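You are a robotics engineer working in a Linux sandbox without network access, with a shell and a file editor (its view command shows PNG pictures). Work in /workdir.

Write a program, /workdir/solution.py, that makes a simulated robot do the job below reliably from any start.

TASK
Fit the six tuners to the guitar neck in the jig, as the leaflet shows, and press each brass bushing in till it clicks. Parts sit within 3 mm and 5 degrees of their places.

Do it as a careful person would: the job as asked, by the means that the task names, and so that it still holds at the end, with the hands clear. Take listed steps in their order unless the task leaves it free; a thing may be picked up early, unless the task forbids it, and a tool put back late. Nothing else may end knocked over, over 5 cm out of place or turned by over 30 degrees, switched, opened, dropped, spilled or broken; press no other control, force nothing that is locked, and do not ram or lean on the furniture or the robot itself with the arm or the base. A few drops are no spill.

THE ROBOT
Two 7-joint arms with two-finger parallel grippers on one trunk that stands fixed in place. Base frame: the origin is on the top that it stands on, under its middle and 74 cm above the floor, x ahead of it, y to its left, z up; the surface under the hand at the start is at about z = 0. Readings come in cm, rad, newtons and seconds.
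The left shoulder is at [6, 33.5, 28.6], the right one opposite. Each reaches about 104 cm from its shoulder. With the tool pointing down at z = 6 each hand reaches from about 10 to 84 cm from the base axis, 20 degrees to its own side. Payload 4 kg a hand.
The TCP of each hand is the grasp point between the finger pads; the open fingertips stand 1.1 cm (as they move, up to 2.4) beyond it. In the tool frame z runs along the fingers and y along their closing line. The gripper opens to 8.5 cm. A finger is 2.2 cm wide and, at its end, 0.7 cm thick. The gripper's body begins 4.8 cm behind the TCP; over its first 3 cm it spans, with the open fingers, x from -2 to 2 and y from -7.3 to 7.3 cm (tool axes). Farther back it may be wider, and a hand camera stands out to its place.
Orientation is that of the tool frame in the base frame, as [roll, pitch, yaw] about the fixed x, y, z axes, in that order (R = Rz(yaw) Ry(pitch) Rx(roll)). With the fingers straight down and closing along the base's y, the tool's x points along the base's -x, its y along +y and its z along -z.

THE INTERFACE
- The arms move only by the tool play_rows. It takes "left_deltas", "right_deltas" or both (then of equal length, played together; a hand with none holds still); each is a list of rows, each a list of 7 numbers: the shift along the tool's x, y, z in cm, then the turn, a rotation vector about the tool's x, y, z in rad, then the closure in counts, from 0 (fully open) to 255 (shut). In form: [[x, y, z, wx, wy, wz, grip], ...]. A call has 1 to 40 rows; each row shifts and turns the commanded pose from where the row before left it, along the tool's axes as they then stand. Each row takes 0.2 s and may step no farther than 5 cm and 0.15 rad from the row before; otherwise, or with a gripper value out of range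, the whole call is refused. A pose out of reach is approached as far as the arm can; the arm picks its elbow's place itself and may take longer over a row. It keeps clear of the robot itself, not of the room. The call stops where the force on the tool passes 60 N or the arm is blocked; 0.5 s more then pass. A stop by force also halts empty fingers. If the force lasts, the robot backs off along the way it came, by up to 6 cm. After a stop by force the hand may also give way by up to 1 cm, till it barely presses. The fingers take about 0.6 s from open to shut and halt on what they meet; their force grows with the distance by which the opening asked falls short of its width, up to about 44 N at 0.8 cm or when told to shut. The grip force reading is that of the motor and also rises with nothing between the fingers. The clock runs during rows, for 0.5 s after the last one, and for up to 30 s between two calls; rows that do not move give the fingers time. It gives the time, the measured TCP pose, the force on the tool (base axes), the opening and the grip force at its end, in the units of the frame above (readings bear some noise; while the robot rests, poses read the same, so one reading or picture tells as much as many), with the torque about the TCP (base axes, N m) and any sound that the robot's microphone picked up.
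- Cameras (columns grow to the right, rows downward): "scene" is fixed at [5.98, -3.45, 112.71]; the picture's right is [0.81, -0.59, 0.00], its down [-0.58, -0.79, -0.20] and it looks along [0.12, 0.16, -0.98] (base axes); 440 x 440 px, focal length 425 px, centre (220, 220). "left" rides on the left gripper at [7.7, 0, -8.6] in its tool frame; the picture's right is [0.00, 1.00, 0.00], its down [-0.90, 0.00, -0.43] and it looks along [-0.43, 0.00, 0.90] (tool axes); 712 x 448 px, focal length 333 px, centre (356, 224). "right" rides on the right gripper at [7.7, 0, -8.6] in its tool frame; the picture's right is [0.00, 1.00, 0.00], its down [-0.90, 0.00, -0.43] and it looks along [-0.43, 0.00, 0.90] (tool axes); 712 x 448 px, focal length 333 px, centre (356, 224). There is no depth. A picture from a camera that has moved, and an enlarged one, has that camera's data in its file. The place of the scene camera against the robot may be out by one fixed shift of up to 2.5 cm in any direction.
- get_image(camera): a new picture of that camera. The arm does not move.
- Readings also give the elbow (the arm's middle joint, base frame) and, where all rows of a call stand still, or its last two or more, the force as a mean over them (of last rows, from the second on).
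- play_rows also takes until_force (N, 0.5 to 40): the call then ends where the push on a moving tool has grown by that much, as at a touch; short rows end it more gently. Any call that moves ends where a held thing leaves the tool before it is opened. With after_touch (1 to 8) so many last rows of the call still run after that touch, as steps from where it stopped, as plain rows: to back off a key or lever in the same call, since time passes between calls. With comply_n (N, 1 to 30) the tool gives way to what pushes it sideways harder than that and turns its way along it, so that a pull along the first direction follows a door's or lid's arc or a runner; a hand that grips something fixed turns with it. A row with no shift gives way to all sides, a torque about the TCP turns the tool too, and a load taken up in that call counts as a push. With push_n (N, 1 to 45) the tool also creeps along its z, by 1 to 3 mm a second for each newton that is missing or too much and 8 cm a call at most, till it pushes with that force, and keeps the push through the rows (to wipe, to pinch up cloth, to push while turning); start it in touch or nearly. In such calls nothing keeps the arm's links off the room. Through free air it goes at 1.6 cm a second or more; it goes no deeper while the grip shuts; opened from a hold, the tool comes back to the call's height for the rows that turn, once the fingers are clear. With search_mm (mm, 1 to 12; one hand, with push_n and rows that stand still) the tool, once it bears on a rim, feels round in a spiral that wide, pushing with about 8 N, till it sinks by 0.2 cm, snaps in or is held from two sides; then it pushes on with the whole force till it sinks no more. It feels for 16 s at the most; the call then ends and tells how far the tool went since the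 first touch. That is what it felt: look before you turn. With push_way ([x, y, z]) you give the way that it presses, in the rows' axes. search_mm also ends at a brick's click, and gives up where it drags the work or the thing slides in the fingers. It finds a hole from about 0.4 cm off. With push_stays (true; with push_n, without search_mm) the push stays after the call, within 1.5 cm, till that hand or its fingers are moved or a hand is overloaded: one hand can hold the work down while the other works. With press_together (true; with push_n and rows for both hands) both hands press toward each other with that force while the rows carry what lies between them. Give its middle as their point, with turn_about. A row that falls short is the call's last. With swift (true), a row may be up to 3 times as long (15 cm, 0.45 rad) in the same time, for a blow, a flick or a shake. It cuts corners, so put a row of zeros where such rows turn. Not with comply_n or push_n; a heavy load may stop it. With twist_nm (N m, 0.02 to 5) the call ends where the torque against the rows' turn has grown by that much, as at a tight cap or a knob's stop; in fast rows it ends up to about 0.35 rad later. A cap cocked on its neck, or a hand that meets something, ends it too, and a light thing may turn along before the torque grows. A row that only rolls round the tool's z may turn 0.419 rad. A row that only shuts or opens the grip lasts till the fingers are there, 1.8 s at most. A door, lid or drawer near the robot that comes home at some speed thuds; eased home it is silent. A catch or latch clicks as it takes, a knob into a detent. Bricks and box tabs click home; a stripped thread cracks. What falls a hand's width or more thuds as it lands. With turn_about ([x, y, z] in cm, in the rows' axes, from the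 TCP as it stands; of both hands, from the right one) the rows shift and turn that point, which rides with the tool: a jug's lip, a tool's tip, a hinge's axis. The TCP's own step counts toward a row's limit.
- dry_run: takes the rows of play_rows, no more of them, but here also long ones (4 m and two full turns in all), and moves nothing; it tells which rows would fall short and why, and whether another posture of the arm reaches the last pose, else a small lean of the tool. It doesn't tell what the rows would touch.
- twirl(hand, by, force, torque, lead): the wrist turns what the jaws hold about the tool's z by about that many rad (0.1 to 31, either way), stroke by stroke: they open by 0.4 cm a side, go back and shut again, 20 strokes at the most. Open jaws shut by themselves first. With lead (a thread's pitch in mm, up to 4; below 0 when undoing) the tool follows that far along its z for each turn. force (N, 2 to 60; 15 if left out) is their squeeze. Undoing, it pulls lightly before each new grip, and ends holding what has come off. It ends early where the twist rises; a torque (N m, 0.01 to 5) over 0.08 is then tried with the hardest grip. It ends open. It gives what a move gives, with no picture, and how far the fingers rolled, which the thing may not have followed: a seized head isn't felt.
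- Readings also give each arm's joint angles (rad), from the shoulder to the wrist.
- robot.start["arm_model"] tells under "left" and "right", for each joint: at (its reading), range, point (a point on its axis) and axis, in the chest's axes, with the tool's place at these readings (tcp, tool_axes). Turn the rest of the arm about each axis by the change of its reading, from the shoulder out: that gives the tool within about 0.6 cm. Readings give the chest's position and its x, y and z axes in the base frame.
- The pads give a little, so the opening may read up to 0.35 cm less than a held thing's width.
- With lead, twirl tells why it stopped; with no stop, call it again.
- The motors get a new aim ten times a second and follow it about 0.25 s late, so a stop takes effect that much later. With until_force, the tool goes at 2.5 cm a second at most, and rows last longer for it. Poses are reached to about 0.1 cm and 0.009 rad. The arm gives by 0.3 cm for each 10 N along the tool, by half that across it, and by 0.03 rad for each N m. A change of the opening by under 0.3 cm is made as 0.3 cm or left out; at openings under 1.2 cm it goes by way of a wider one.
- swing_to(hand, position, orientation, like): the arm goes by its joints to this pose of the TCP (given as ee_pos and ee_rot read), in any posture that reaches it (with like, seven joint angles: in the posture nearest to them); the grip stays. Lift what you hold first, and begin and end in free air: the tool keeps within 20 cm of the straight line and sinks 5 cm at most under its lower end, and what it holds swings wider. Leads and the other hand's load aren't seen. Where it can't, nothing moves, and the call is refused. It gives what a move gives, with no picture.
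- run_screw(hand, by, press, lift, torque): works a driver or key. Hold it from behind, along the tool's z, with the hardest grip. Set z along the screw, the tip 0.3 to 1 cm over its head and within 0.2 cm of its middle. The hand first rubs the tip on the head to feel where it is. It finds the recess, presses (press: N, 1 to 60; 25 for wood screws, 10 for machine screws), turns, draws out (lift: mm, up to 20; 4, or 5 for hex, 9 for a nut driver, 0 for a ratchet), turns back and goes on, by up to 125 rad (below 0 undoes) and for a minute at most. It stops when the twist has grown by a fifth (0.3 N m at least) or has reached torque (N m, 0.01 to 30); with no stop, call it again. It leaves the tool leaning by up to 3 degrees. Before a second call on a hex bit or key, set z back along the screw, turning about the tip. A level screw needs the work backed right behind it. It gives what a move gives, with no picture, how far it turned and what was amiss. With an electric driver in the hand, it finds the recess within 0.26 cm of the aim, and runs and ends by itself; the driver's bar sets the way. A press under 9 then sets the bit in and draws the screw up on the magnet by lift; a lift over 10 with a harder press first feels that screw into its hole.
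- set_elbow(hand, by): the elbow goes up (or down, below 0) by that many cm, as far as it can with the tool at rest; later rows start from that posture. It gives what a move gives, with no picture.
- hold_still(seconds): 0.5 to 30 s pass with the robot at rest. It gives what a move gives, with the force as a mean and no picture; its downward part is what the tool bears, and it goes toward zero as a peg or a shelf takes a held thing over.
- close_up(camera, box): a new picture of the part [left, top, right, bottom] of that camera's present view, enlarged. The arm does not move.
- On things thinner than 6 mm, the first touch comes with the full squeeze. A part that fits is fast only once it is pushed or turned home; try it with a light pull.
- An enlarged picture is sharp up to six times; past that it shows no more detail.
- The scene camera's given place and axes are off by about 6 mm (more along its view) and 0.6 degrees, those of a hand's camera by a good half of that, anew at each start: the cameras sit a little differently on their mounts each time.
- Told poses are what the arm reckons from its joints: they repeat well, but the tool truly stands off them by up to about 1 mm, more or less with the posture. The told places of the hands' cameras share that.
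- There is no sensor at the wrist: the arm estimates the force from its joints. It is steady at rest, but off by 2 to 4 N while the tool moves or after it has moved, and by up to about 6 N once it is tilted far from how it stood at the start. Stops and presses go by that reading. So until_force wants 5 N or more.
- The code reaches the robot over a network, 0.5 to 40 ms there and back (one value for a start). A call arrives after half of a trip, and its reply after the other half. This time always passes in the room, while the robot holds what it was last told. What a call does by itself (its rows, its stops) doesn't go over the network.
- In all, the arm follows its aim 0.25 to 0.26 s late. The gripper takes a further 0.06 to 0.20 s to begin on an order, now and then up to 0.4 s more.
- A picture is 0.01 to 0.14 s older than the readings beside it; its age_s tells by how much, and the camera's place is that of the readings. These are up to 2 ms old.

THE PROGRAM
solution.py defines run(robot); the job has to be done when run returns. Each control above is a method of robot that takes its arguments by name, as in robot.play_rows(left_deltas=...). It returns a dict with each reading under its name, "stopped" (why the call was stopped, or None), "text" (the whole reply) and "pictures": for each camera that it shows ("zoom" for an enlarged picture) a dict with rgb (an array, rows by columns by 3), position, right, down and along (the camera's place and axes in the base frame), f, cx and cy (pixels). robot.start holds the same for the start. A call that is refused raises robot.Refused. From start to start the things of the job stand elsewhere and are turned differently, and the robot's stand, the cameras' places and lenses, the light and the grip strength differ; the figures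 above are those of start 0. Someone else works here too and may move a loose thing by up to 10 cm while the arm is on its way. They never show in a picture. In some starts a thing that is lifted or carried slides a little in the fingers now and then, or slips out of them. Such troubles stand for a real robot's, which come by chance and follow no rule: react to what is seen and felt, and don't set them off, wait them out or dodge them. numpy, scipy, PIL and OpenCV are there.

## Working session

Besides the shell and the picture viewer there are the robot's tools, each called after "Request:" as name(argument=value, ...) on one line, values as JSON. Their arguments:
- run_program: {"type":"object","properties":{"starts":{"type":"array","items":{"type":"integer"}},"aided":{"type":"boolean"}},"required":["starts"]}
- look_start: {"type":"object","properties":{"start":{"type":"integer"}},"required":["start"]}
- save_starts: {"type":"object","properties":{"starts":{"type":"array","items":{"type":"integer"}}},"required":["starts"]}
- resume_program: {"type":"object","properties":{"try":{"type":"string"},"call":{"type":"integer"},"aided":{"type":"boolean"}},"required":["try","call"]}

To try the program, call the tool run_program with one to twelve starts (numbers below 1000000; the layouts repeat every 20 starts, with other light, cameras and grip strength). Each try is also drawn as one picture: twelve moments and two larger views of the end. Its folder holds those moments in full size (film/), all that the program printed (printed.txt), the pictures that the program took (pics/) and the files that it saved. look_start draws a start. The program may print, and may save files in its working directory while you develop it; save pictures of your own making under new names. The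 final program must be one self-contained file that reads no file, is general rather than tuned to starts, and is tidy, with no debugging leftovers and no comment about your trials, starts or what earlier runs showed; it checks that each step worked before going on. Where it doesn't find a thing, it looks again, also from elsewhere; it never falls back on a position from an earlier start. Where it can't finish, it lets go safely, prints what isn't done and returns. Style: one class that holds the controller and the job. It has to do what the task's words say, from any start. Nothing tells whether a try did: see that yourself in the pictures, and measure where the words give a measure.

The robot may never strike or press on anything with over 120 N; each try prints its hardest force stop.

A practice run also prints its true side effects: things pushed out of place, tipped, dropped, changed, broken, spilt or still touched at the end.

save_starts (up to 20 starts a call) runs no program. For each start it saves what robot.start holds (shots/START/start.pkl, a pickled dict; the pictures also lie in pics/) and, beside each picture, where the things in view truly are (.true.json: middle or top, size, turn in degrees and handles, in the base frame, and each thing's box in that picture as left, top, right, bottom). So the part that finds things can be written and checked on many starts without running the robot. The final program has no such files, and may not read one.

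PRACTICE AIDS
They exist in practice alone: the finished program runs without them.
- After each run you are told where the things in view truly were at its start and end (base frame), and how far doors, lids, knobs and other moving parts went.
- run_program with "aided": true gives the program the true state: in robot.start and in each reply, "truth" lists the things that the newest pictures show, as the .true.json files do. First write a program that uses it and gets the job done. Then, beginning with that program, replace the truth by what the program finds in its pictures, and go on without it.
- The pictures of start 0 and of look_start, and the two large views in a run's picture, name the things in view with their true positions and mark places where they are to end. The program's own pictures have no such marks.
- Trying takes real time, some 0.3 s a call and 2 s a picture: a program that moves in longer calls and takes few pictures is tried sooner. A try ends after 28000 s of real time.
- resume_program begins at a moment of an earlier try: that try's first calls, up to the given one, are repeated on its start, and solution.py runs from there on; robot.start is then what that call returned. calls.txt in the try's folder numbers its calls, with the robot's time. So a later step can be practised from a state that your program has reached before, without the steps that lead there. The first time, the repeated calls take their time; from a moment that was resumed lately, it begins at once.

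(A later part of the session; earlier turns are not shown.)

```bash
cd /workdir; cat dev/parts/40_motion.py; cat dev/parts/50_look.py
```

```text
    # ------------------------------------------------------------ readings

    def tool(self, hand):
        pose = shift(*self.reading[hand + "_ee_pos"])
        pose[:3, :3] = Rotation.from_euler("xyz", self.reading[hand + "_ee_rot"]).as_matrix()
        return pose

    def posture(self, hand):
        return np.array(self.reading[hand + "_joint angles"], float)

    def opening(self, hand):
        return self.reading[hand + "_opening"]

    def command(self, control, **arguments):
        """Run one of the robot's controls and return why it stopped early, if it did."""
        self.reading = getattr(self.robot, control)(**arguments)
        self.clicks += bool(re.search("heard:.*(snap|click)", self.reading["text"]))
        stopped, part = self.reading["stopped"], self.held
        if part is not None and ("left the tool" in str(stopped) or self.opening(part.hand) < part.width - 0.45):
            part.pose, self.held = self.tool(part.hand) @ part.in_hand, None
            self.aimed = {hand: self.tool(hand) for hand in HANDS}
            self.forget(part)
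            raise Setback(f"the {part.kind.name} slipped out of the fingers")
        return stopped

    def known(self, kind):
        return [part for part in self.parts if part.kind is kind]

    def loose(self, kind):
        return [part for part in self.known(kind) if part.seat is None]

    def forget(self, part):
        """Give the part up as lost, and remember where to begin looking for it."""
        self.parts = [other for other in self.parts if other is not part]
        self.clue, self.duds = carry(part.pose, part.kind.shape.centre) * (1, 1, 0), []
        if part.seat is not None:
            part.seat.part, part.seat.done = None, False

    # ----------------------------------------------------------- obstacles

    def trunk_blocks(self):
        """The trunk, its camera mast and both arms' bases; no arm is to reach round behind the mast."""
        return [block(np.eye(4), (0, 0, 0), (0, 0, 3.5), 5.0), block(np.eye(4), (-11, -2.7, 7), (7, 2.7, 11), 0.7),
                block(shift(-0.5, 0, 10) @ spin(y=-0.203), (-60, 0, 0), (0, 0, 92), 2.7),
                block(np.eye(4), (-30, -12, 88), (0, 12, 115)),
                *(capsule(arm.joints[0] * (1, 1, 0), arm.joints[1], 6.0) for arm in self.arms.values())]

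    def robot_blocks(self, hand, other=None):
        """What of the robot a hand may meet, with the other arm in its present or the given posture."""
        other = self.posture(OTHER[hand]) if other is None else other
        (tool,), (joints,), _ = forward(self.arms[OTHER[hand]], other[None])
        reach = self.opening(OTHER[hand]) / 2 + 1.5
        return [*self.trunk_blocks(), capsule(joints[1], joints[3], 7.0), capsule(joints[3], joints[5], 6.5),
                capsule(joints[5], carry(tool, (0, 0, -12)), 6.0), block(tool, (-5, -7, -16), (9.5, 7, -3), 1.0),
                block(tool, (-1.1, -reach, -3), (1.1, reach, 2.4), 1.0)]

    def fixed_blocks(self):
        """The table, the wall and what stands fixed there; till the jig is found, a guess at their height."""
        if self.jig is None:
            return placed(shift(z=21), TABLE)
        blocks = TABLE + placed(self.jig, JIG_BLOCKS) + [block(self.bench(), (42, -200, 0), (60, 200, 200))]
        for item in self.fixtures:
            blocks += placed(item.pose, item.blocks, item.margin)
        return blocks

    def part_blocks(self, parts):
        return [item for part in parts if part is not self.held for item in placed(part.pose, part.kind.blocks)]

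    def room_blocks(self, without=None):
        """Everything known to stand on the bench."""
        return self.fixed_blocks() + self.part_blocks(part for part in self.parts if part is not without)

    def moving_balls(self, hand, opening=None):
        """The hand and what it holds, as balls in the tool frame."""
        balls = hand_balls(self.opening(hand) if opening is None else opening)
        if self.held is not None and self.held.hand == hand:
            load = self.held.kind.balls
            balls = np.vstack([balls, np.column_stack([carry(self.held.in_hand, load[:, :3]), load[:, 3]])])
        return balls

    def clearance(self, hand, postures, balls, blocks):
        """For each posture, the least distance of hand and arm from the blocks, and of hand from upper arm."""
        tools, joints, _ = forward(self.arms[hand], postures)
        points = np.einsum("nij,kj->nki", tools[:, :3, :3], balls[:, :3]) + tools[:, None, :3, 3]
        links = [joints[:, 3] + share * (joints[:, 5] - joints[:, 3]) for share in np.linspace(0, 1, 6)]
        links += [joints[:, 3] + share * (joints[:, 1] - joints[:, 3]) for share in (0.16, 0.32, 0.48, 0.64)]
        radii = np.r_[balls[:, 3], np.linspace(7.5, 6, 6), np.full(4, 7.0)]
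        upper, offsets = (joints[:, 3] - joints[:, 1])[:, None], points - joints[:, None, 1]
        shares = np.clip((offsets * upper).sum(2) / (upper ** 2).sum(2), 0, 1)
        own = np.linalg.norm(offsets - shares[..., None] * upper, axis=2) - balls[:, 3] - 7
        return np.minimum(own.min(1), gaps(np.concatenate([points, np.stack(links, 1)], 1), radii, blocks).min(1))

    def best_posture(self, hand, goals, balls, blocks, room=1.0, near=None):
        """Cost and joint angles at the first goal, from which the later goals lie in straight, clear reach."""
        arm = self.arms[hand]
        postures = along = postures_for(arm, goals[0])
        if not len(postures):
            return None
        cost = strain(postures) + 0.12 * np.abs(postures - (self.posture(hand) if near is None else near)).max(1)
        cost += sum(np.abs(postures - old)[:, :4].max(1) < 0.35 for old in self.unreached[hand]) * 2.0
        good = self.clearance(hand, postures, balls, blocks) > room
        for goal in goals[1:]:
            along, reached = follow(arm, along, goal)
            good &= reached & (self.clearance(hand, along, balls[4:6], blocks) > 0)
            cost += strain(along)
        if not good.any():
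            return None
        best = np.argmin(np.where(good, cost, np.inf))
        return cost[best], postures[best]

    # -------------------------------------------------------------- motion

    def route(self, hand, goal):
        """Postures that lead to the goal without touching anything, and above the height of stray parts."""
        arm, start, balls = self.arms[hand], self.posture(hand), self.moving_balls(hand)
        hazards = [(blocks, self.clearance(hand, np.array([start, goal]), balls, blocks))
                   for blocks in (placed(shift(z=3), TABLE), self.room_blocks() + self.robot_blocks(hand))]

        def clear(first, second):
            steps = np.abs(second - first)
            count = int(40 * steps @ JOINT_WEIGHTS + steps[6] * np.abs(balls[:, 0]).max() / 3) + 3
            postures = np.linspace(first, second, count)
            from_ends = np.linalg.norm(forward(arm, postures)[0][:, None, :3, 3] - tools[:, :3, 3], axis=2)
            return all((self.clearance(hand, postures, balls, blocks)
                        > np.minimum(1.2, (at_ends - 0.15 + 0.1 * from_ends).min(1))).all() for blocks, at_ends in hazards)

        def raised(posture, tool, by):
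            postures, good = follow(arm, posture[None], shift(*by) @ tool, 8)
            return postures[0] if good[0] else posture

        def nearest(tree, posture):
            return min(tree, key=lambda way: np.linalg.norm((way[-1] - posture) * JOINT_WEIGHTS))

        def shortened(way):
            for k in range(len(way) - 1, 1, -1):
                if clear(way[0], way[k]):
                    return [way[k], *shortened(way[k:])]
            return way[1:2] and [way[1], *shortened(way[1:])]

        tools = forward(arm, np.array([start, goal]))[0]
        if clear(start, goal):
            return [goal]
        random = np.random.default_rng(len(self.unreached[hand]))
        lifts = [(0, 0, z) for z in (3, 7, 12, 20, 28)]
        lifts += [random.uniform((-15, -15, 0), (15, 15, 30)) for _ in range(12)]
        outward, inward = ([[end]] + [[end, q] for q in (raised(end, tool, by) for by in lifts) if clear(end, q)]
                           for end, tool in zip((start, goal), tools))
        for i, j in sorted(np.ndindex(len(outward), len(inward)), key=lambda pair: sum(pair) + max(pair))[1:40]:
            if clear(outward[i][-1], inward[j][-1]):
                return outward[i][1:] + inward[j][::-1]
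        for tree in (outward, inward) * 400:
            wish = start + random.random(7) * (goal - start) + random.normal(0, 0.5, 7)
            wish = np.clip(wish, arm.limits[:, 0] + 0.1, arm.limits[:, 1] - 0.1)
            way = nearest(tree, wish)
            via = way[-1] + (wish - way[-1]) * min(1, 0.5 / np.linalg.norm((wish - way[-1]) * JOINT_WEIGHTS))
            if forward(arm, via[None])[0][0, 2, 2] < -0.3 and clear(way[-1], via):
                tree.append(way + [via])
                first, second = nearest(outward, via), nearest(inward, via)
                if clear(first[-1], second[-1]):
                    return shortened(first + second[::-1])
        self.unreached[hand].append(goal)
        raise Setback(f"no clear way for the {hand} arm")

    def swing(self, hand, goal, splits=3):
        """Go by the joints, in pieces short enough to stay on the checked way."""
        ends = np.array([self.posture(hand), goal])
        if np.abs(ends[1] - ends[0]).max() < 0.004:
            return
        tools = forward(self.arms[hand], np.linspace(*ends, 9))[0]
        points = tools[:, :3, 3]
        stray = np.linalg.norm(points - np.linspace(points[0], points[-1], 9), axis=1).max()
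        try:
            if stray > 12 or points[:, 2].min() < points[[0, -1], 2].min() - 3:
                raise self.robot.Refused("too far from a straight line")
            self.command("swing_to", hand=hand, position=points[-1].tolist(), like=goal.tolist(),
                         orientation=Rotation.from_matrix(tools[-1, :3, :3]).as_euler("xyz").tolist())
        except self.robot.Refused as reason:  #D except self.robot.Refused:
            if "too far" not in str(reason): print("REFUSED", hand, ends, reason)  #D
            if splits:
                self.swing(hand, ends.mean(0), splits - 1)
                self.swing(hand, goal, splits - 1)
                return
            self.glide(hand, tools[-1])
        stopped = self.reading["stopped"]
        self.aimed[hand] = self.tool(hand) if stopped else tools[-1]
        if stopped:
            raise Setback(stopped)

    def travel(self, hand, goal):
        for posture in self.route(hand, goal):
            self.swing(hand, posture)

    def reach(self, hand, goals):
        """Bring the hand to the handiest of the poses that it can get to."""
        balls, blocks = self.moving_balls(hand), self.room_blocks() + self.robot_blocks(hand)
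        options = [self.best_posture(hand, [goal], balls, blocks, 1.5) for goal in goals]
        for _, posture in sorted(filter(None, options), key=lambda option: option[0])[:3]:
            try:
                return self.travel(hand, posture)
            except Setback as reason:
                print(f"{hand} hand: {reason}")
        raise Setback(f"the {hand} hand cannot get there")

    def glide(self, hand, goal, pace=2.0, **options):
        """Move straight to the goal, by so many cm a row; return why it stopped early, if it did."""
        pose = start = self.aimed[hand]
        way, turn = goal[:3, 3] - pose[:3, 3], turn_between(pose, goal)
        count = int(min(40, 1 + max(np.linalg.norm(way) / pace, np.linalg.norm(turn) / min(0.12, 0.06 * pace))))
        rows = []
        for _ in range(count):
            rows.append([*(way @ pose[:3, :3] / count).tolist(), *(turn / count).tolist(), self.closure[hand]])
            pose = pose @ spin(*turn / count)
        stopped = self.command("play_rows", **{hand + "_deltas": rows}, **options)
        if stopped:
            share = (self.tool(hand) - start)[:3, 3] @ way / max(way @ way, 1e-6)
            goal = shift(*share * way) @ start @ spin(*share * turn)
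        self.aimed[hand] = goal if distance(goal, self.tool(hand)) < 0.3 else self.tool(hand)
        return stopped

    def come_out(self, hand):
        """Lift the hand off the work, and if it has gone in between things, take it back the same way."""
        if self.way_out[hand] is not None:
            self.glide(hand, shift(z=1.5) @ self.aimed[hand])
            self.glide(hand, self.way_out[hand])
            self.way_out[hand] = None
        elif self.tool(hand)[2, 3] < 13:
            self.glide(hand, shift(z=4.5) @ self.aimed[hand])

    def push(self, hand, force, rows=3, **options):
        """Press straight down with the force (N)."""
        stopped = self.rest(hand, rows, push_n=force, push_way=(-self.tool(hand)[2, :3]).tolist(), **options)
        self.aimed[hand] = self.tool(hand)
        return stopped

    def rest(self, hand, rows, **options):
        return self.command("play_rows", **{hand + "_deltas": [[0] * 6 + [self.closure[hand]]] * rows}, **options)

    def set_opening(self, hand, opening):
        self.closure[hand] = int(np.clip(round((FULL_OPENING - opening) * 30), 0, 255))
        return self.rest(hand, 2)

    def parking(self, hand):
        """Posture that keeps an idle arm out to its own side."""
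        side = 1 if hand == "left" else -1
        bearing = (0 if self.jig is None else self.bench_heading()) + side * 1.45
        posture = np.array([wrap(bearing) * np.sign(self.arms[hand].signs[0, 2]), -0.15, 0, 2.05, 0, 1.24, 0])
        posture[6] = np.clip(self.posture(hand)[6], -2.0, 2.0)
        return posture

    def park(self, hand):
        if np.abs(self.posture(hand) - self.parking(hand)).max() > 0.3:
            self.travel(hand, self.parking(hand))

    def bench_heading(self):
        """The direction across the jig that leads away from the robot."""
        across = self.jig[:2, 1] * np.sign(self.jig[:2, 1] @ self.jig[:2, 3])
        return np.arctan2(across[1], across[0])

    # ------------------------------------------------------------- looking

    def camera(self, hand):
        """The hand's camera as it stands, without a picture."""
        lens = self.lens[hand]
        return aim(Record(**vars(lens), told=self.tool(hand) @ lens.place, covers=[]), self.mount[hand])

    def look(self, hand, points=None, margin=1.0):
        """Take a picture; given points, enlarge it to them and the margin (cm) around them."""
        if points is None:
            picture = self.robot.get_image(camera=hand)["pictures"][hand]
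        else:
            camera = self.camera(hand)
            pixels = project(camera, points)
            border = margin * camera.f / np.linalg.norm(np.mean(points, axis=0) - camera.eye)
            size = camera.size * np.clip(((np.ptp(pixels, axis=0) + 2 * border) / camera.size).max(), 1 / 6, 0.95)
            corner = np.clip((pixels.min(0) + pixels.max(0) - size) / 2, 0.01, camera.size - size - 0.01)
            picture = self.robot.close_up(camera=hand, box=[*corner.tolist(), *(corner + size).tolist()])["pictures"]["zoom"]
        return make_view(picture, self.mount[hand], self.tool(hand), self.opening(hand))

    def look_from(self, hand, target, reach, slant=0.0, yaws=(0, np.pi)):
        """Bring the camera over the target; the yaws count from the bench's direction."""
        base = 0 if self.jig is None else self.bench_heading()
        self.reach(hand, [camera_over(target, reach, base + yaw, slant) for yaw in yaws])

    def overlook(self, target, reach, slant=0.0, yaws=np.radians(np.arange(0, 360, 30))):
        """Bring the handier camera over the target; return its hand, or None if neither gets there."""
        def remoteness(hand):
            return abs(np.linalg.norm((self.arms[hand].joints[1] - target)[:2]) - 35)

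        for hand in sorted(HANDS, key=remoteness):
            try:
                self.park(OTHER[hand])
                self.look_from(hand, target, reach, slant, yaws)
            except Setback as reason:
                print(reason)
                continue
            if self.closure[hand]:
                self.set_opening(hand, FULL_OPENING)
            return hand
        return None

    def find_jig(self):
        for hand, target in (("left", (24, 22, 0)), ("right", (24, -20, 0)), ("left", (34, 10, 0)), ("right", (34, -8, 0)),
                             ("left", (30, 40, 0)), ("right", (30, -40, 0))):
            try:
                self.look_from(hand, target, 52, yaws=(-0.5, 0, 0.5))
            except Setback as reason:
                print(reason)
                continue
            for guess in nest_guesses(self.look(hand)):
                close = self.look(hand, carry(guess, NEST_CORNERS), 3)
                pose, support = max((fit([close], NEST_SHAPE, guess @ spin(z=turn), (1, 0.5, 0.01, 0.1), 0.6)
                                     for turn in (0, np.pi)), key=lambda item: item[1])
                if support > 0.4:
                    self.jig, self.fixtures = levelled(pose), fixtures()
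                    for item in self.fixtures:
                        item.pose = self.bench() @ item.pose
                    return
        raise Setback("the jig was not found")

    def bench(self):
        """Frame at the jig's middle with x pointing away from the robot."""
        return shift(*carry(self.jig, (-25, 0, 0))) @ spin(z=self.bench_heading())

    def calibrate(self, hand):
        """Find how the camera truly sits on the hand, by turning and shifting the hand over the nest."""
        self.park(OTHER[hand])
        above = carry(self.jig, (0, 0, 15))
        outward = np.arctan2(*(self.arms[hand].joints[1] - above)[1::-1])
        self.reach(hand, [shift(*above) @ pointing_down(outward + turn) for turn in (0, -0.3, 0.3)])
        middle = self.tool(hand)
        seen = []
        for move in (spin(z=-1.3), spin(z=1.3), shift(4, 0, -8), shift(2, 5, -2), shift(2, -5, -2)):
            self.glide(hand, middle @ move, 4.0)
            self.rest(hand, 2)
            view = self.look(hand, carry(self.jig, NEST_CORNERS), 1.5)
            pose, support = fit([view], NEST_SHAPE, self.jig, (1, 1, 0.03, 0.1), 0.8)
            if support > 0.4:
                seen.append((view.told, carry(inverse(view.pose) @ pose, NEST_CORNERS)))
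        if len(seen) < 3:
            raise Setback(f"the {hand} camera does not see the nest well")

        def misfit(values):
            corners = carry(shift(*values[6:8]) @ spin(z=values[8]), NEST_CORNERS)
            mount = shift(*values[:3]) @ spin(*values[3:6])
            errors = [(carry(told @ mount, points) - corners) / (0.03, 0.03, 0.06) for told, points in seen]
            return np.r_[np.ravel(errors), values[:3] / 0.3, values[3:6] / 0.006]

        best = least_squares(misfit, np.r_[np.zeros(6), self.jig[:2, 3], heading(self.jig)], loss="soft_l1").x
        self.mount[hand], self.jig = best[:6], shift(*best[6:8]) @ spin(z=best[8])

    # ----------------------------------------------------------- searching

    def survey(self):
        """Look the bench over: measure the furniture and note the parts."""
        views = []
        for x, y, slant, yaws in OUTLOOKS:
            hand = self.overlook(carry(self.bench(), (x, y, 0)), 55, slant, yaws)
            if hand:
                views.append(self.look(hand))
                self.measure_fixtures(views)
                self.scan(hand, views[-1])

    def measure_fixtures(self, views):
        for item in self.fixtures:
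            seen = sum(visible_edges(view, item.shape, item.pose).lengths.sum() for view in views)
            if seen > 45:
                poses = [item.pose @ spin(z=turn) for turn in item.turns]
                pose, support = locate(views, item.shape, poses, item.leeway, (1, 0.003, 0.0003, 0.02))
                print("  fixture", round(seen), ps(inverse(self.bench()) @ pose), round(support, 2))  #D
                if support > 0.45:
                    item.pose, item.leeway, item.margin = levelled(pose), 1.5, min(item.margin, 0.4)
            views = [covered_by(view, (item.shape, item.pose)) for view in views]

    def on_table(self, point):
        x, y, _ = carry(inverse(self.bench()), point)
        return -44 < x < 41 and -59 < y < 73

    def scan(self, hand, view):
        """Take a closer look at whatever in the view may be a part that is not yet known."""
        if not self.known(NECK):
            self.spot_neck(view)
        tall = [item for item in self.fixed_blocks() if item[0][2, 3] > 3] + self.trunk_blocks()
        view = covered_by(view, *((item.shape, item.pose) for item in self.fixtures if item.margin < 1))
        for kind in (TUNER, BUSHING):
            for pixel in part_spots(view, kind):
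                point = ground(view, pixel, 0.6)
                ray = np.linspace(point, view.eye, 200)
                eyes = [eye for dud, eye in self.duds if np.linalg.norm(point - dud) < 1]
                if (len(self.known(kind)) == kind.count or not self.on_table(point) or not in_sight(view, ray[:1], 8)[0]
                        or gaps(ray, -1, tall).min() < 0 or gaps(ray, 0.3, self.part_blocks(self.known(kind))).min() < 0
                        or len(eyes) > 3 or any(np.linalg.norm(view.eye - eye) < 5 for eye in eyes)):
                    continue
                pose = self.examine(hand, kind, point)[0]
                if pose is None:
                    self.duds.append((point, view.eye))
                elif all(distance(pose, other.pose) > 0.9 for other in self.known(kind)):
                    self.note_part(kind, pose)

    def spot_neck(self, view):
        guesses = [neck_guess(view, level) for level in (0.0, 1.5, 3.0, 4.5)]
        fits = [settle_neck(view, guess) for score, guess in guesses if score > 5.4]
        pose, support = max(fits, key=lambda item: item[1], default=(None, 0))
        print("  neck", [round(g[0], 1) for g in guesses], pose is not None and ps(pose), round(support, 2))  #D
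        if support > 0.62:
            self.note_part(NECK, pose)

    def note_part(self, kind, pose):
        part = Record(kind=kind, pose=pose, seat=None)
        self.parts.append(part)
        for seat in self.seats if kind is not NECK else ():
            if seat.kind is kind and seat.part is None and self.sits(kind, inverse(self.jig @ seat.pose) @ pose):
                self.occupy(seat, part)

    def occupy(self, seat, part):
        """Note that the part lies in the seat; a bushing is done only once it has been pressed."""
        seat.part, seat.done, part.seat, part.pose = part, part.kind is not BUSHING, seat, self.jig @ seat.pose

    @staticmethod
    def sits(kind, offset):
        """Whether a part that is off its seat by so much has found its way into it."""
        return (np.linalg.norm(offset[:2, 3]) < 0.25 and offset[2, 3] < kind.rim / 2
                and (tilt(offset) < 0.3 if kind is BUSHING else np.linalg.norm(turn_between(np.eye(4), offset)) < 0.07))

    def examine(self, hand, kind, point, *guesses):
        """Enlarge the picture round the point; return how a part lies whose mark is there (or None), and the view."""
        view = self.look(hand, [point], kind.span)
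        pixel = project(view, point)
        groups = list(resting_poses(view, pixel, kind, self.fixed_blocks() + self.part_blocks(self.known(NECK))))
        seated = [self.jig @ seat.pose @ shift(z=share * kind.rim) for share in (0, 0.4, 0.8)
                  for seat in self.seats if seat.kind is kind and seat.part is None]
        for pose in (*guesses, *seated):
            mark = carry(pose, kind.mark)
            if np.linalg.norm(ground(view, pixel, mark[2]) - mark) < 1.5:
                groups.append([pose])
        pose, support = identify(view, kind, groups)
        self.note("examine", view, *([] if pose is None else [(kind.shape, pose)]), support=support)  #D
        return pose if support > kind.doubt else None, view

    def look_round(self, seat, thorough):
        """Look for missing parts: where one was last, then all over the bench, and if need be from close by."""
        def count():
            return len(self.known(kind))

        kind = seat.kind
        before, reach = count(), 55 if kind is NECK else 30
        slant = (0, -0.4, 0.3)[seat.attempts // 4 % 3]
        outlooks = [] if self.clue is None else [(self.clue, reach, slant), (self.clue, 45, -0.4 - slant)]
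        outlooks += [(carry(self.bench(), (x, y, 0)), 55, slant, yaws) for x, y, slant, yaws in OUTLOOKS]
        if thorough:
            self.duds = []
            outlooks += [(carry(self.bench(), (x, y, 0)), reach + 8, slant) for slant in (0, -0.5)
                         for y in (25, 5, 50, -15, -38) for x in (-28, -10, 10, 26)]
        self.clue = None
        for outlook in outlooks:
            hand = self.overlook(*outlook)
            if hand:
                self.scan(hand, self.look(hand))
            if count() > before:
                return
```

Request:
run_program(starts=[3,16])

```text
start 3: the program ran to its end; ended at 962 s after 504 calls; force stops 0; side effects: none; picture: runs/041_start3/film.png
truly, at the start (base frame, cm): fretted guitar neck middle [52.7, -10.2, 1.4], turned -45.0 degrees; tuner middle [21.2, 18.6, 1.9], turned 8.0 degrees; tuner middle [20.5, -24.1, 1.9], turned -105.0 degrees; tuner middle [15.9, 23.5, 1.9], turned 147.0 degrees; tuner middle [-1.7, 15.0, 1.9], turned 69.0 degrees; tuner middle [18.2, 10.4, 1.9], turned 97.0 degrees; tuner middle [6.2, -10.3, 1.9], turned 47.0 degrees; brass bushing middle [60.8, -8.3, 0.6], turned -169.0 degrees; brass bushing middle [44.8, -41.4, 0.6], turned 85.0 degrees; leaflet middle [62.0, 9.2, 13.3], turned -43.0 degrees
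truly, at the end (base frame, cm): fretted guitar neck middle [42.9, -18.7, 4.5], turned -45.0 degrees; tuner middle [20.4, -0.8, 3.9], turned -45.0 degrees; tuner middle [31.1, -1.4, 3.9], turned 135.0 degrees; tuner middle [28.2, 1.3, 3.9], turned 134.0 degrees; tuner middle [25.2, 4.0, 3.9], turned 135.0 degrees; tuner middle [25.7, -6.7, 3.9], turned -46.0 degrees; tuner middle [23.0, -3.8, 3.9], turned -45.0 degrees; brass bushing middle [26.8, -5.6, 4.4], turned 20.0 degrees; brass bushing middle [30.0, -2.5, 4.4], turned -155.0 degrees; brass bushing middle [24.1, -2.7, 4.4], turned -104.0 degrees; brass bushing middle [24.1, 2.9, 4.4], turned 82.0 degrees; brass bushing middle [21.5, 0.3, 4.4], turned -72.0 degrees; brass bushing middle [27.0, 0.2, 4.4], turned -44.0 degrees; fret wire carton middle [21.4, 49.6, 4.2], turned -43.0 degrees
Setback: the neck slipped out of the fingers.
The job is done.

start 16: the program ran to its end; ended at 1687 s after 1161 calls; force stops 0; side effects: none; picture: runs/041_start16/film.png
truly, at the start (base frame, cm): fretted guitar neck middle [52.0, 0.9, 1.4], turned 91.0 degrees; tuner middle [39.3, 42.7, 1.9], turned 117.0 degrees; tuner middle [17.6, 34.4, 1.9], turned 126.0 degrees; tuner middle [20.4, 27.5, 1.9], turned -66.0 degrees; tuner middle [42.6, 48.9, 1.9], turned 175.0 degrees; tuner middle [51.2, 50.9, 1.9], turned 102.0 degrees; tuner middle [53.0, 43.1, 1.9], turned -81.0 degrees; brass bushing middle [28.2, 42.0, 0.6], turned 114.0 degrees; brass bushing middle [20.5, 18.7, 0.6], turned 0.0 degrees; brass bushing middle [21.2, 10.5, 0.6], turned 125.0 degrees; brass bushing middle [30.1, 1.0, 0.6], turned -126.0 degrees; brass bushing middle [44.4, 1.2, 0.6], turned 123.0 degrees;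 brass bushing middle [28.7, -12.9, 0.6], turned 84.0 degrees; nut blanks carton middle [70.2, 47.0, 4.2], turned -93.0 degrees; leaflet middle [69.1, 13.5, 13.3], turned -92.0 degrees; strap pins carton middle [70.2, -38.0, 21.0], turned -98.0 degrees
truly, at the end (base frame, cm): fretted guitar neck middle [37.3, 1.5, 4.5], turned -90.0 degrees; tuner middle [33.7, 26.1, 3.9], turned -90.0 degrees; tuner middle [40.9, 26.1, 3.9], turned 90.0 degrees; tuner middle [33.5, 22.1, 3.9], turned -90.0 degrees; tuner middle [33.9, 30.1, 3.9], turned -90.0 degrees; tuner middle [40.7, 30.1, 3.9], turned 90.0 degrees; tuner middle [41.1, 22.1, 3.9], turned 90.0 degrees; brass bushing middle [35.2, 26.1, 4.4], turned 113.0 degrees; brass bushing middle [35.0, 22.1, 4.4], turned -32.0 degrees; brass bushing middle [35.4, 30.1, 4.4], turned 69.0 degrees; brass bushing middle [39.3, 26.1, 4.4], turned -55.0 degrees; brass bushing middle [39.5, 22.1, 4.4], turned 171.0 degrees; brass bushing middle [39.1, 30.1, 4.4], turned 98.0 degrees
Setback: the neck slipped out of the fingers.
Setback: the neck does not go down over the posts.
Setback: the neck does not go down over the posts.
Setback: the neck does not go down over the posts.
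Setback: the neck does not go down over the posts.
Setback: the neck does not go down over the posts.
Setback: a tuner has left its pocket.
Setback: the bushing is not where it was.
The job is done.
```

```bash
cd /workdir; grep -n -E "DROP|neck|head|down|Setback|at " runs/041_start16/log.txt | awk '/plan neck/{f=1} f' | head -150
```

```text
141:plan neck [ 52.22 -23.79   0.05] y-88.7 t0.2 right 0.63 [-27.    -0.     2.92] y180.0 t0.0 t 381
142:  66 neck [ 52.45 -23.71  -0.02] y-88.8 t0.1 0.87
143:  67 neck [ 52.43 -23.71  -0.06] y-88.8 t0.1 0.85
146:  DROP neck [-29.06 -30.08  30.94] y-120.3 t19.3
148:Setback: the neck slipped out of the fingers.
149:     at 418.0
151:  neck [np.float64(8.5), np.float64(7.8), np.float64(7.8), 3] [ 61.62 -12.86   0.5 ] y-38.7 t4.7 0.72
153:plan neck [ 61.62 -12.86   0.5 ] y-38.7 t4.7 right 0.55 [-27.    -0.     2.92] y180.0 t0.0 t 433
154:  68 neck [ 61.66 -12.67   0.25] y-38.7 t4.4 0.75
155:  69 neck [ 61.67 -12.66   0.24] y-38.7 t4.4 0.82
172:   head [ 0.02 -0.17  0.01] heel [-57.58   0.15  -0.12]
174:   head [ 0.02 -0.17  0.01] heel [-57.58   0.15  -0.12]
176:   head [ 0.02 -0.17  0.01] heel [-57.58   0.16  -0.11]
178:   head [ 0.02 -0.17  0.01] heel [-57.58   0.15  -0.12]
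180:   head [ 0.01 -0.17  0.01] heel [-57.58   0.15  -0.15]
181:   down 0 [ 0.   -0.08  1.41] y-0.2 t0.2
183:   head [ 0.08 -0.15  1.58] heel [-57.42   0.15  -1.7 ]
185:   head [ 0.01 -0.04 -0.11] heel [-57.59  -0.04   0.1 ]
186:   down 0 [ 0.02 -0.04  1.45] y-0.0 t0.2
188:   head [ 0.11 -0.12  1.55] heel [-57.39   0.08  -1.71]
190:   head [0.04 0.1  0.02] heel [-57.55  -0.14  -0.49]
192:   head [-0.    0.11 -0.11] heel [-57.6   -0.13  -0.03]
194:   head [-0.    0.11 -0.12] heel [-57.6   -0.11  -0.02]
196:   head [ 0.05  0.04 -0.07] heel [-57.55  -0.21   0.01]
197:   down 1 [-0.02  0.1   1.22] y0.2 t0.1
199:   head [ 0.02 -0.11  1.98] heel [-57.46   0.01  -1.73]
201:   head [-0.   -0.15  0.02] heel [-57.6    0.05  -0.2 ]
203:   head [-0.02 -0.14  0.06] heel [-57.62   0.05  -0.24]
205:   head [-0.02  0.07  0.02] heel [-57.62  -0.25   0.03]
207:   head [-0.04 -0.18  0.03] heel [-57.64   0.02  -0.04]
208:   down -1 [-0.03 -0.01  1.16] y0.0 t0.3
210:   head [ 0.06 -0.01  1.81] heel [-57.42   0.13  -2.  ]
212:   head [-0.01  0.12 -0.07] heel [-57.61  -0.17   0.12]
214:   head [-0.01  0.12 -0.08] heel [-57.61  -0.18   0.2 ]
216:   head [-0.03  0.12 -0.13] heel [-57.63  -0.16   0.02]
218:   head [-0.03  0.12 -0.13] heel [-57.63  -0.17  -0.02]
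219:   down 2 [-0.02  0.11  1.21] y0.0 t0.1
221:   head [ 0.07 -0.07  2.03] heel [-57.37   0.13  -2.2 ]
223:   head [0.07 0.13 0.03] heel [-57.53   0.     0.1 ]
225:   head [ 0.05  0.13 -0.04] heel [-57.55   0.     0.04]
227:   head [ 0.05  0.13 -0.04] heel [-57.55   0.    -0.01]
229:   head [ 0.05  0.13 -0.03] heel [-57.55   0.     0.08]
230:   down -2 [0.03 0.24 1.18] y0.4 t0.2
231:Setback: the neck does not go down over the posts.
232:     at 570.2
233:  set down [ 61.54 -12.84   0.02] y-39.1 t4.6
235:plan neck [ 61.54 -12.84   0.02] y-39.1 t4.6 right 0.33 [-27.    -0.     2.92] y180.0 t0.0 t 590
236:  104 neck [ 61.3  -12.45   0.26] y-38.9 t4.5 0.75
237:  105 neck [ 61.31 -12.48   0.27] y-39.0 t4.5 0.83
254:   head [-0.01  0.05  0.02] heel [-57.61   0.16  -0.07]
256:   head [ 0.07 -0.02  0.06] heel [-57.53   0.1   -0.02]
257:   down 0 [-0.01 -0.02  1.4 ] y-0.1 t0.3
259:   head [ 0.08 -0.02  1.58] heel [-57.43   0.06  -1.72]
261:   head [ 0.01 -0.1  -0.01] heel [-57.59   0.11  -0.07]
263:   head [ 0.01 -0.1  -0.02] heel [-57.59   0.11  -0.06]
265:   head [ 0.   -0.1  -0.01] heel [-57.6    0.1   -0.08]
267:   head [ 0.07 -0.01  0.03] heel [-57.53   0.16  -0.03]
268:   down 0 [ 0.04 -0.03  1.38] y-0.2 t0.3
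270:   head [0.15 0.11 1.65] heel [-57.34  -0.05  -1.8 ]
272:   head [ 0.09  0.04 -0.01] heel [-57.51  -0.06  -0.19]
274:   head [0.08 0.07 0.03] heel [-57.52  -0.05  -0.38]
276:   head [-0.    0.01  0.03] heel [-57.6   -0.02   0.15]
277:   down 1 [-0.   -0.03  1.34] y-0.1 t0.1
279:   head [ 0.09 -0.09  1.8 ] heel [-57.38   0.07  -2.07]
281:   head [ 0.02 -0.    0.04] heel [-57.58   0.03  -0.  ]
282:   down -1 [0.06 0.05 1.16] y0.1 t0.3
284:   head [0.16 0.05 1.91] heel [-57.3    0.03  -2.06]
286:   head [ 0.06 -0.01  0.08] heel [-57.54   0.04  -0.03]
287:   down 2 [ 0.09 -0.12  1.18] y-0.3 t0.3
289:   head [0.1  0.01 1.87] heel [-57.37  -0.09  -1.99]
291:   head [0.07 0.01 0.04] heel [-57.53   0.02  -0.24]
292:   down -2 [ 0.05 -0.    1.1 ] y0.0 t0.2
293:Setback: the neck does not go down over the posts.
294:     at 693.9
295:  set down [ 61.21 -12.61   0.49] y-39.2 t4.6
297:plan neck [ 61.21 -12.61   0.49] y-39.2 t4.6 right 0.33 [-27.    -0.     2.92] y180.0 t0.0 t 714
298:  130 neck [ 60.67 -12.95   0.43] y-40.4 t3.6 0.75
299:  131 neck [ 60.64 -13.01   0.42] y-40.4 t3.6 0.86
316:   head [-0.09 -0.17 -0.19] heel [-57.68   0.22  -0.08]
318:   head [-0.    0.   -0.09] heel [-57.6   -0.13  -0.01]
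319:   down 0 [0.03 0.03 1.5 ] y0.1 t0.1
321:   head [0.04 0.03 1.66] heel [-57.46  -0.07  -1.73]
323:   head [-0.01 -0.12  0.01] heel [-57.61  -0.02  -0.09]
325:   head [-0.01 -0.12  0.01] heel [-57.61  -0.03  -0.12]
327:   head [ 0.   -0.09  0.05] heel [-57.6   -0.    -0.06]
328:   down 0 [-0.04 -0.04  1.41] y-0.1 t0.2
330:   head [ 0.12 -0.15  1.62] heel [-57.38   0.14  -1.72]
332:   head [ 0.02 -0.02  0.05] heel [-57.57  -0.04  -0.58]
333:   down 1 [-0.02 -0.01  1.32] y-0.1 t0.1
335:   head [ 0.1  -0.16  1.88] heel [-57.37   0.02  -1.93]
337:   head [0.05 0.05 0.14] heel [-57.55  -0.11  -0.01]
338:   down -1 [-0.01  0.07  1.22] y0.2 t0.3
340:   head [0.14 0.07 1.81] heel [-57.33  -0.11  -1.99]
342:   head [ 0.05 -0.05 -0.03] heel [-57.55  -0.01  -0.12]
343:   down 2 [ 0.04 -0.14  1.32] y-0.4 t0.1
345:   head [ 0.13 -0.04  2.  ] heel [-57.32   0.04  -2.13]
347:   head [ 0.04 -0.1   0.02] heel [-57.56   0.05   0.06]
349:   head [ 0.05 -0.1   0.02] heel [-57.55   0.06   0.07]
351:   head [ 0.04 -0.1   0.02] heel [-57.56   0.06   0.08]
353:   head [ 0.04 -0.1   0.02] heel [-57.55   0.05  -0.03]
354:   down -2 [0.06 0.01 1.24] y0.0 t0.1
355:Setback: the neck does not go down over the posts.
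356:     at 818.8
357:  set down [ 60.68 -12.91   0.37] y-40.3 t3.5
359:plan neck [ 60.68 -12.91   0.37] y-40.3 t3.5 right 0.34 [-27.    -0.     2.92] y180.0 t0.0 t 842
360:  156 neck [ 60.95 -12.61   0.37] y-39.9 t3.5 0.79
361:  157 neck [ 60.71 -12.9    0.39] y-39.9 t5.3 0.8
378:   head [-0.    0.03 -0.22] heel [-57.6    0.18   0.04]
380:   head [-0.08 -0.04 -0.11] heel [-57.67   0.09   0.06]
381:   down 0 [ 0.01 -0.05  1.42] y-0.1 t0.3
383:   head [ 0.05 -0.03  1.56] heel [-57.46   0.09  -1.75]
385:   head [-0.05 -0.05 -0.08] heel [-57.65   0.07   0.24]
386:   down 0 [-0.03 -0.01  1.37] y-0.1 t0.3
388:   head [ 0.01 -0.07  1.58] heel [-57.49   0.2   -1.7 ]
390:   head [ 0.01 -0.14 -0.09] heel [-57.59   0.19  -0.17]
392:   head [-0.01 -0.13  0.06] heel [-57.61   0.22   0.09]
394:   head [-0.02 -0.13 -0.  ] heel [-57.62   0.22  -0.03]
396:   head [-0.02 -0.13 -0.  ] heel [-57.62   0.22  -0.03]
397:   down 1 [ 0.05 -0.12  1.41] y-0.3 t0.0
399:   head [0.08 0.06 1.66] heel [-57.4    0.02  -2.03]
401:   head [ 0.01 -0.06  0.04] heel [-57.59   0.11   0.18]
402:   down -1 [0.06 0.05 1.23] y0.1 t0.1
404:   head [0.07 0.04 1.85] heel [-57.4    0.12  -1.96]
406:   head [ 0.1  -0.05  0.04] heel [-57.5    0.17   0.13]
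408:   head [ 0.09 -0.03 -0.02] heel [-57.51   0.18   0.11]
410:   head [ 0.09 -0.03 -0.04] heel [-57.51   0.17  -0.07]
412:   head [ 0.07 -0.03  0.01] heel [-57.53   0.17  -0.01]
413:   down 2 [ 0.03 -0.06  1.21] y-0.2 t0.1
415:   head [0.12 0.01 1.93] heel [-57.36   0.09  -1.85]
417:   head [ 0.11 -0.07 -0.05] heel [-57.49   0.11   0.2 ]
419:   head [ 0.11 -0.07 -0.06] heel [-57.49   0.11   0.18]
421:   head [ 0.11 -0.07 -0.05] heel [-57.49   0.11   0.16]
423:   head [ 0.11 -0.07 -0.06] heel [-57.49   0.1    0.06]
424:   down -2 [ 0.14 -0.07  1.25] y0.0 t0.2
425:Setback: the neck does not go down over the posts.
426:     at 954.0
427:  set down [ 60.73 -12.89   0.3 ] y-40.2 t5.0
429:plan neck [ 60.73 -12.89   0.3 ] y-40.2 t5.0 right 0.33 [-27.    -0.     2.92] y180.0 t0.0 t 976
430:  186 neck [ 60.57 -12.96   0.3 ] y-39.9 t4.9 0.77
431:  187 neck [ 60.57 -12.95   0.27] y-39.9 t5.0 0.74
448:   head [0.08 0.27 0.09] heel [-57.52   0.16   0.05]
450:   head [-0.01  0.02 -0.02] heel [-57.61  -0.05  -0.11]
451:   down 0 [0.04 0.   1.43] y0.0 t0.2
453:   head [0.14 0.1  1.07] heel [-57.41  -0.15  -1.24]
455:   head [ 0.03 -0.03 -0.01] heel [-57.57  -0.15   0.02]
457:   head [ 0.03 -0.03 -0.02] heel [-57.57  -0.16   0.01]
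459:   head [ 0.03 -0.03 -0.02] heel [-57.57  -0.15  -0.  ]
461:   head [ 0.03 -0.03 -0.02] heel [-57.57  -0.16   0.01]
462:   down 0 [ 0.05 -0.04  1.51] y0.0 t0.0
464:   head [ 0.06 -0.07  1.21] heel [-57.49  -0.12  -1.27]
```

```bash
cd /workdir; awk '/plan neck/{f=1} f' runs/041_start3/log.txt | head -40
```

```text
plan neck [35.23  7.24 -0.  ] y134.5 t0.0 right 0.14 [-27.     0.     2.92] y0.0 t0.0 t 568
  83 neck [35.35  7.26 -0.03] y134.6 t0.0 0.84
  84 neck [35.38  7.3  -0.03] y134.6 t0.0 0.84
  grip 4.76 [0.5, 0.3, 0.0] [-0.06, 0.14, 0.1]
  lifted 4.76 [-1.1, -0.5, -5.7] [0.05, -0.03, 0.03] [35.43  7.27  4.98] y134.6 t0.1
  DROP neck [ -0.47 -11.98   6.64] y-0.3 t0.0
Setback: the neck slipped out of the fingers.
     at 585.7
  state t0586 t 586.8
  neck [np.float64(8.4), np.float64(8.5), 3, np.float64(4.7)] [34.55  6.73  0.02] y134.8 t0.1 0.82
  state t0590 t 590.3
plan neck [34.55  6.73  0.02] y134.8 t0.1 right 0.08 [-27.     0.     2.92] y0.0 t0.0 t 590
  85 neck [34.49  6.73  0.01] y134.8 t0.1 0.86
  86 neck [34.54  6.7   0.  ] y134.8 t0.1 0.81
  grip 4.76 [-1.7, -0.2, -1.1] [-0.2, -0.24, 0.04]
  lifted 4.76 [0.3, 0.4, -6.7] [-0.13, 0.21, 0.0] [34.51  6.62  4.94] y134.8 t0.1
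  87 jig [25.5  -1.2   0.05] y134.8 t0.2 | [25.5  -1.26  0.15] y134.8 t0.2 0.85
  88 confirm [26.7  -5.58  2.04] y44.5 t0.2 0.74
   lies [ 0.01  0.04 -0.01] y-0.3 t0.2 0.74
  89 confirm [24.01 -2.65  2.05] y44.8 t0.8 0.71
   lies [-0.04  0.02 -0.  ] y0.0 t0.8 0.71
  90 confirm [21.35  0.33  2.03] y44.9 t0.4 0.7
   lies [-0.03  0.   -0.02] y0.1 t0.4 0.7
  91 confirm [29.88 -2.5   2.04] y-135.5 t0.2 0.72
   lies [ 0.05  0.01 -0.01] y-0.2 t0.2 0.72
  92 confirm [26.9   0.25  2.01] y-135.9 t0.6 0.69
   lies [ 0.03 -0.04 -0.03] y-0.6 t0.6 0.69
  93 confirm [23.96  2.9   2.03] y-135.1 t0.2 0.67
   lies [ 0.05  0.   -0.02] y0.1 t0.2 0.67
  94 wide [25.35 -1.02  6.93] y134.6 t0.9 0.65
   head [ 0.23 -0.01 -0.02] heel [-57.36   0.19  -0.93]
  95 wide [25.54 -1.12  7.05] y134.6 t0.6 0.66
   head [ 0.03 -0.07  0.1 ] heel [-57.57   0.11  -0.14]
   down 0 [-0.02 -0.03 -0.61] y-0.1 t0.3
  96 wide [25.53 -1.14  3.16] y134.7 t0.1 0.72
   final head [ 0.02 -0.07  0.01] heel [-57.58  -0.    -0.02]
  state t0637 t 637.5
plan bushing [ 23.36 -10.16  -0.  ] y0.0 t0.0 left 0.26 [-0.   -0.    2.83] y45.0 t0.0 tight 0.0 6.0 t 638
  97 examine [ 23.38 -10.11   0.  ] y0.0 t0.0 0.78
  98 near [ 23.38 -10.11   0.  ] y0.0 t0.0 0.81
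```

```bash
cd /workdir; sed -n '156,182p;464,560p' runs/041_start16/log.txt
```

```text
  grip 4.77 [1.8, 0.4, -1.3] [0.01, 0.08, -0.14]
  lifted 4.77 [3.0, -1.4, -5.8] [0.12, 0.11, -0.27] [ 61.64 -12.64   5.2 ] y-38.7 t4.4
  70 jig [37.15 25.97  0.06] y90.0 t0.2 | [37.11 25.95  0.04] y90.0 t0.2 0.9
  71 confirm [34.72 21.97  2.02] y-0.5 t1.7 0.47
   lies [-0.18  0.   -0.04] y-0.5 t1.7 0.47
  72 confirm [35.08 25.97  2.03] y-0.2 t0.1 0.71
   lies [-0.03  0.   -0.03] y-0.2 t0.1 0.71
  73 confirm [35.33 29.98  2.04] y-0.4 t0.1 0.78
   lies [ 0.02  0.01 -0.02] y-0.4 t0.1 0.78
  74 confirm [39.35 21.98  2.07] y-179.4 t0.5 0.73
   lies [ 0.04 -0.01  0.01] y0.6 t0.5 0.73
  75 confirm [39.15 25.97  2.02] y179.7 t0.8 0.71
   lies [ 0.05 -0.   -0.04] y-0.3 t0.8 0.71
  76 confirm [38.95 29.96  2.04] y179.9 t0.3 0.72
   lies [ 0.05  0.01 -0.02] y-0.1 t0.3 0.72
  77 wide [37.32 25.98  6.97] y89.7 t0.2 0.74
   head [ 0.02 -0.17  0.01] heel [-57.58   0.15  -0.12]
  78 wide [37.32 25.98  6.97] y89.7 t0.1 0.74
   head [ 0.02 -0.17  0.01] heel [-57.58   0.15  -0.12]
  79 wide [37.32 25.98  6.97] y89.6 t0.2 0.74
   head [ 0.02 -0.17  0.01] heel [-57.58   0.16  -0.11]
  80 wide [37.32 25.98  6.97] y89.7 t0.2 0.74
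   head [ 0.02 -0.17  0.01] heel [-57.58   0.15  -0.12]
  81 wide [37.32 25.98  6.98] y89.7 t0.2 0.74
   head [ 0.01 -0.17  0.01] heel [-57.58   0.15  -0.15]
   down 0 [ 0.   -0.08  1.41] y-0.2 t0.2
  82 wide [37.3  26.05  8.54] y89.7 t3.3 0.71
   head [ 0.06 -0.07  1.21] heel [-57.49  -0.12  -1.27]
  203 wide [37.   26.05  6.97] y90.2 t7.7 0.71
   head [ 0.1  -0.05  0.05] heel [-57.5   -0.12  -0.04]
  204 wide [36.93 25.96  6.98] y90.2 t7.8 0.69
   head [0.01 0.02 0.06] heel [-57.59  -0.03  -0.12]
   down 1 [-0.03 -0.03  1.31] y-0.1 t0.2
  205 wide [36.78 26.03  8.11] y90.2 t8.0 0.73
   head [0.08 0.17 1.19] heel [-57.46  -0.28  -1.33]
  206 wide [37.05 26.03  6.97] y89.5 t7.4 0.71
   head [ 0.08 -0.1   0.05] heel [-57.52   0.14   0.13]
  207 wide [37.13 25.94  6.92] y89.5 t7.4 0.71
   head [-0.01 -0.18 -0.  ] heel [-57.61   0.08  -0.04]
  208 wide [37.06 26.01  6.93] y89.5 t7.2 0.72
   head [ 0.06 -0.1   0.01] heel [-57.54   0.13  -0.21]
  209 wide [37.05 26.    7.  ] y89.6 t7.1 0.71
   head [ 0.05 -0.09  0.08] heel [-57.55   0.13  -0.13]
   down -1 [0.03 0.01 1.23] y0.2 t0.1
  210 wide [36.99 26.05  8.31] y90.2 t7.7 0.7
   head [ 0.1  -0.03  1.39] heel [-57.43   0.07  -1.48]
  211 wide [36.99 25.99  6.94] y90.2 t7.1 0.71
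   head [ 0.04 -0.03  0.02] heel [-57.56   0.07  -0.11]
   down 2 [-0.03 -0.13  1.11] y-0.2 t0.2
  212 wide [36.99 25.98  8.46] y89.6 t7.5 0.71
   head [ 0.03 -0.03  1.54] heel [-57.48   0.01  -1.7 ]
  213 wide [37.1  25.96  6.94] y89.5 t7.0 0.7
   head [ 0.01 -0.14  0.02] heel [-57.59  -0.01   0.22]
  214 wide [37.03 26.02  6.76] y89.5 t7.1 0.72
   head [ 0.07 -0.07 -0.16] heel [-57.53   0.06  -0.02]
   down -2 [ 0.1  -0.02  1.25] y0.3 t0.0
Setback: the neck does not go down over the posts.
     at 1087.0
  set down [ 60.63 -12.93   0.38] y-39.7 t5.1
  state t1111 t 1111.3
plan neck [ 60.63 -12.93   0.38] y-39.7 t5.1 right 0.32 [-27.    -0.     2.92] y180.0 t0.0 t 1111
  215 neck [ 60.62 -13.02   0.36] y-40.3 t5.1 0.84
  216 neck [ 60.59 -13.03   0.36] y-40.3 t5.1 0.84
  grip 4.77 [2.4, 0.1, -0.2] [-0.1, 0.43, -0.13]
  lifted 4.77 [2.3, 0.3, -5.8] [0.01, 0.14, -0.26] [ 60.6  -13.06   5.36] y-40.4 t5.2
  217 jig [37.16 25.96  0.05] y90.0 t0.2 | [37.11 25.92  0.06] y90.0 t0.2 0.9
  218 confirm [34.73 22.    1.99] y-0.9 t1.9 0.45
   lies [-0.18  0.04 -0.06] y-0.9 t1.9 0.45
  219 confirm [35.09 25.99  2.03] y0.3 t0.5 0.74
   lies [-0.02  0.03 -0.02] y0.3 t0.5 0.74
  220 confirm [35.34 29.98  2.03] y-0.3 t0.1 0.78
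   lies [ 0.03  0.02 -0.02] y-0.3 t0.1 0.78
  221 confirm [39.3  21.97  2.07] y179.9 t0.5 0.74
   lies [ 0.1  -0.01  0.02] y-0.1 t0.5 0.74
  222 confirm [39.15 25.94  2.01] y179.8 t0.7 0.73
   lies [ 0.05  0.02 -0.04] y-0.2 t0.7 0.73
  223 confirm [38.93 29.96  2.03] y-179.7 t0.1 0.71
   lies [ 0.08  0.   -0.02] y0.3 t0.1 0.71
Setback: a tuner has left its pocket.
     at 1143.5
  set down [ 60.65 -12.96   0.42] y-40.2 t5.2
  state t1171 t 1171.4
  224 examine [35.07 22.03  2.29] y-0.3 t15.8 0.71
  state t1185 t 1185.5
plan tuner [35.07 22.03  2.29] y-0.3 t15.8 right 1.04 [ 0.15 -0.04  4.39] y-15.0 t6.0 tight 0.0 6.0 t 1186
  225 examine [35.11 22.07  2.29] y0.1 t15.8 0.8
  226 near [35.12 22.07  2.3 ] y0.2 t15.8 0.79
  grip 0.58 [-0.   -0.01  0.05] y-0.1 t0.2
   held [ 0.04 -0.02  0.06] y0.5 t0.1 0.84 0.9
  227 seat [37.11 26.04 -0.  ] y90.2 t0.3 | [34.95 21.96  8.1 ] y0.7 t0.4 0.66
   held [-0.02  0.06  0.02] y0.4 t0.3 0.84 0.71
  228 seat [37.13 26.06 -0.02] y90.2 t0.2 | [34.83 22.09  3.12] y0.6 t0.5 0.66
   down (0, 0, 0) True [0.05 0.06 0.63] y-0.0 t0.3
   down (0, 0, 0) True [-0.09  0.03  0.63] y-0.0 t0.3
   down (1, 0, 0) True [ 0.01 -0.03  0.03] y-0.0 t0.3
  229 seat [37.12 26.06 -0.02] y90.2 t0.2 0.6
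  230 confirm [34.95 22.    2.  ] y0.3 t0.4 0.79
   lies [ 0.06 -0.06  0.  ] y0.2 t0.4 0.79
  231 confirm [34.95 22.    2.  ] y0.3 t0.4 0.79
   lies [ 0.06 -0.06  0.  ] y0.2 t0.4 0.79
  232 confirm [35.1  26.05  2.  ] y0.2 t0.7 0.8
   lies [ 0.02 -0.01  0.  ] y0.0 t0.7 0.8
  233 confirm [35.31 30.08  2.  ] y0.1 t0.4 0.78
   lies [ 0.04  0.02 -0.  ] y-0.0 t0.4 0.78
  234 confirm [38.94 30.11  1.98] y179.7 t0.8 0.68
   lies [ 0.02 -0.04 -0.02] y-0.5 t0.8 0.68
  state t1243 t 1243.8
plan neck [ 60.65 -12.96   0.42] y-40.2 t5.2 right 0.52 [-27.     0.     2.92] y0.0 t0.0 t 1244
  235 neck [ 60.65 -12.92   0.43] y-40.1 t5.1 0.86
  236 neck [ 60.65 -12.92   0.45] y-40.1 t5.1 0.86
  grip 4.77 [2.4, 1.2, -1.3] [-0.13, 0.25, 0.09]
  lifted 4.77 [2.5, -0.3, -7.3] [-0.07, 0.27, 0.02] [ 60.67 -12.85   5.48] y-40.1 t4.9
  237 jig [37.13 25.96  0.04] y90.0 t0.2 | [37.07 25.92  0.06] y90.1 t0.1 0.91
  238 confirm [34.93 21.94  2.05] y0.1 t0.3 0.76
   lies [ 0.04 -0.03  0.  ] y-0.0 t0.3 0.76
  239 confirm [35.06 25.98  2.02] y0.0 t0.2 0.76
   lies [-0.03  0.01 -0.03] y-0.0 t0.2 0.76
  240 confirm [35.31 29.98  2.02] y-0.3 t0.2 0.78
   lies [ 0.03  0.02 -0.02] y-0.4 t0.2 0.78
  241 confirm [39.28 21.97  2.06] y180.0 t0.6 0.78
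   lies [ 0.1  -0.01  0.02] y-0.1 t0.6 0.78
  242 confirm [39.12 25.95  2.  ] y179.8 t0.8 0.73
   lies [ 0.06  0.02 -0.04] y-0.2 t0.8 0.73
  243 confirm [38.89 29.96  2.04] y-179.6 t0.3 0.76
```

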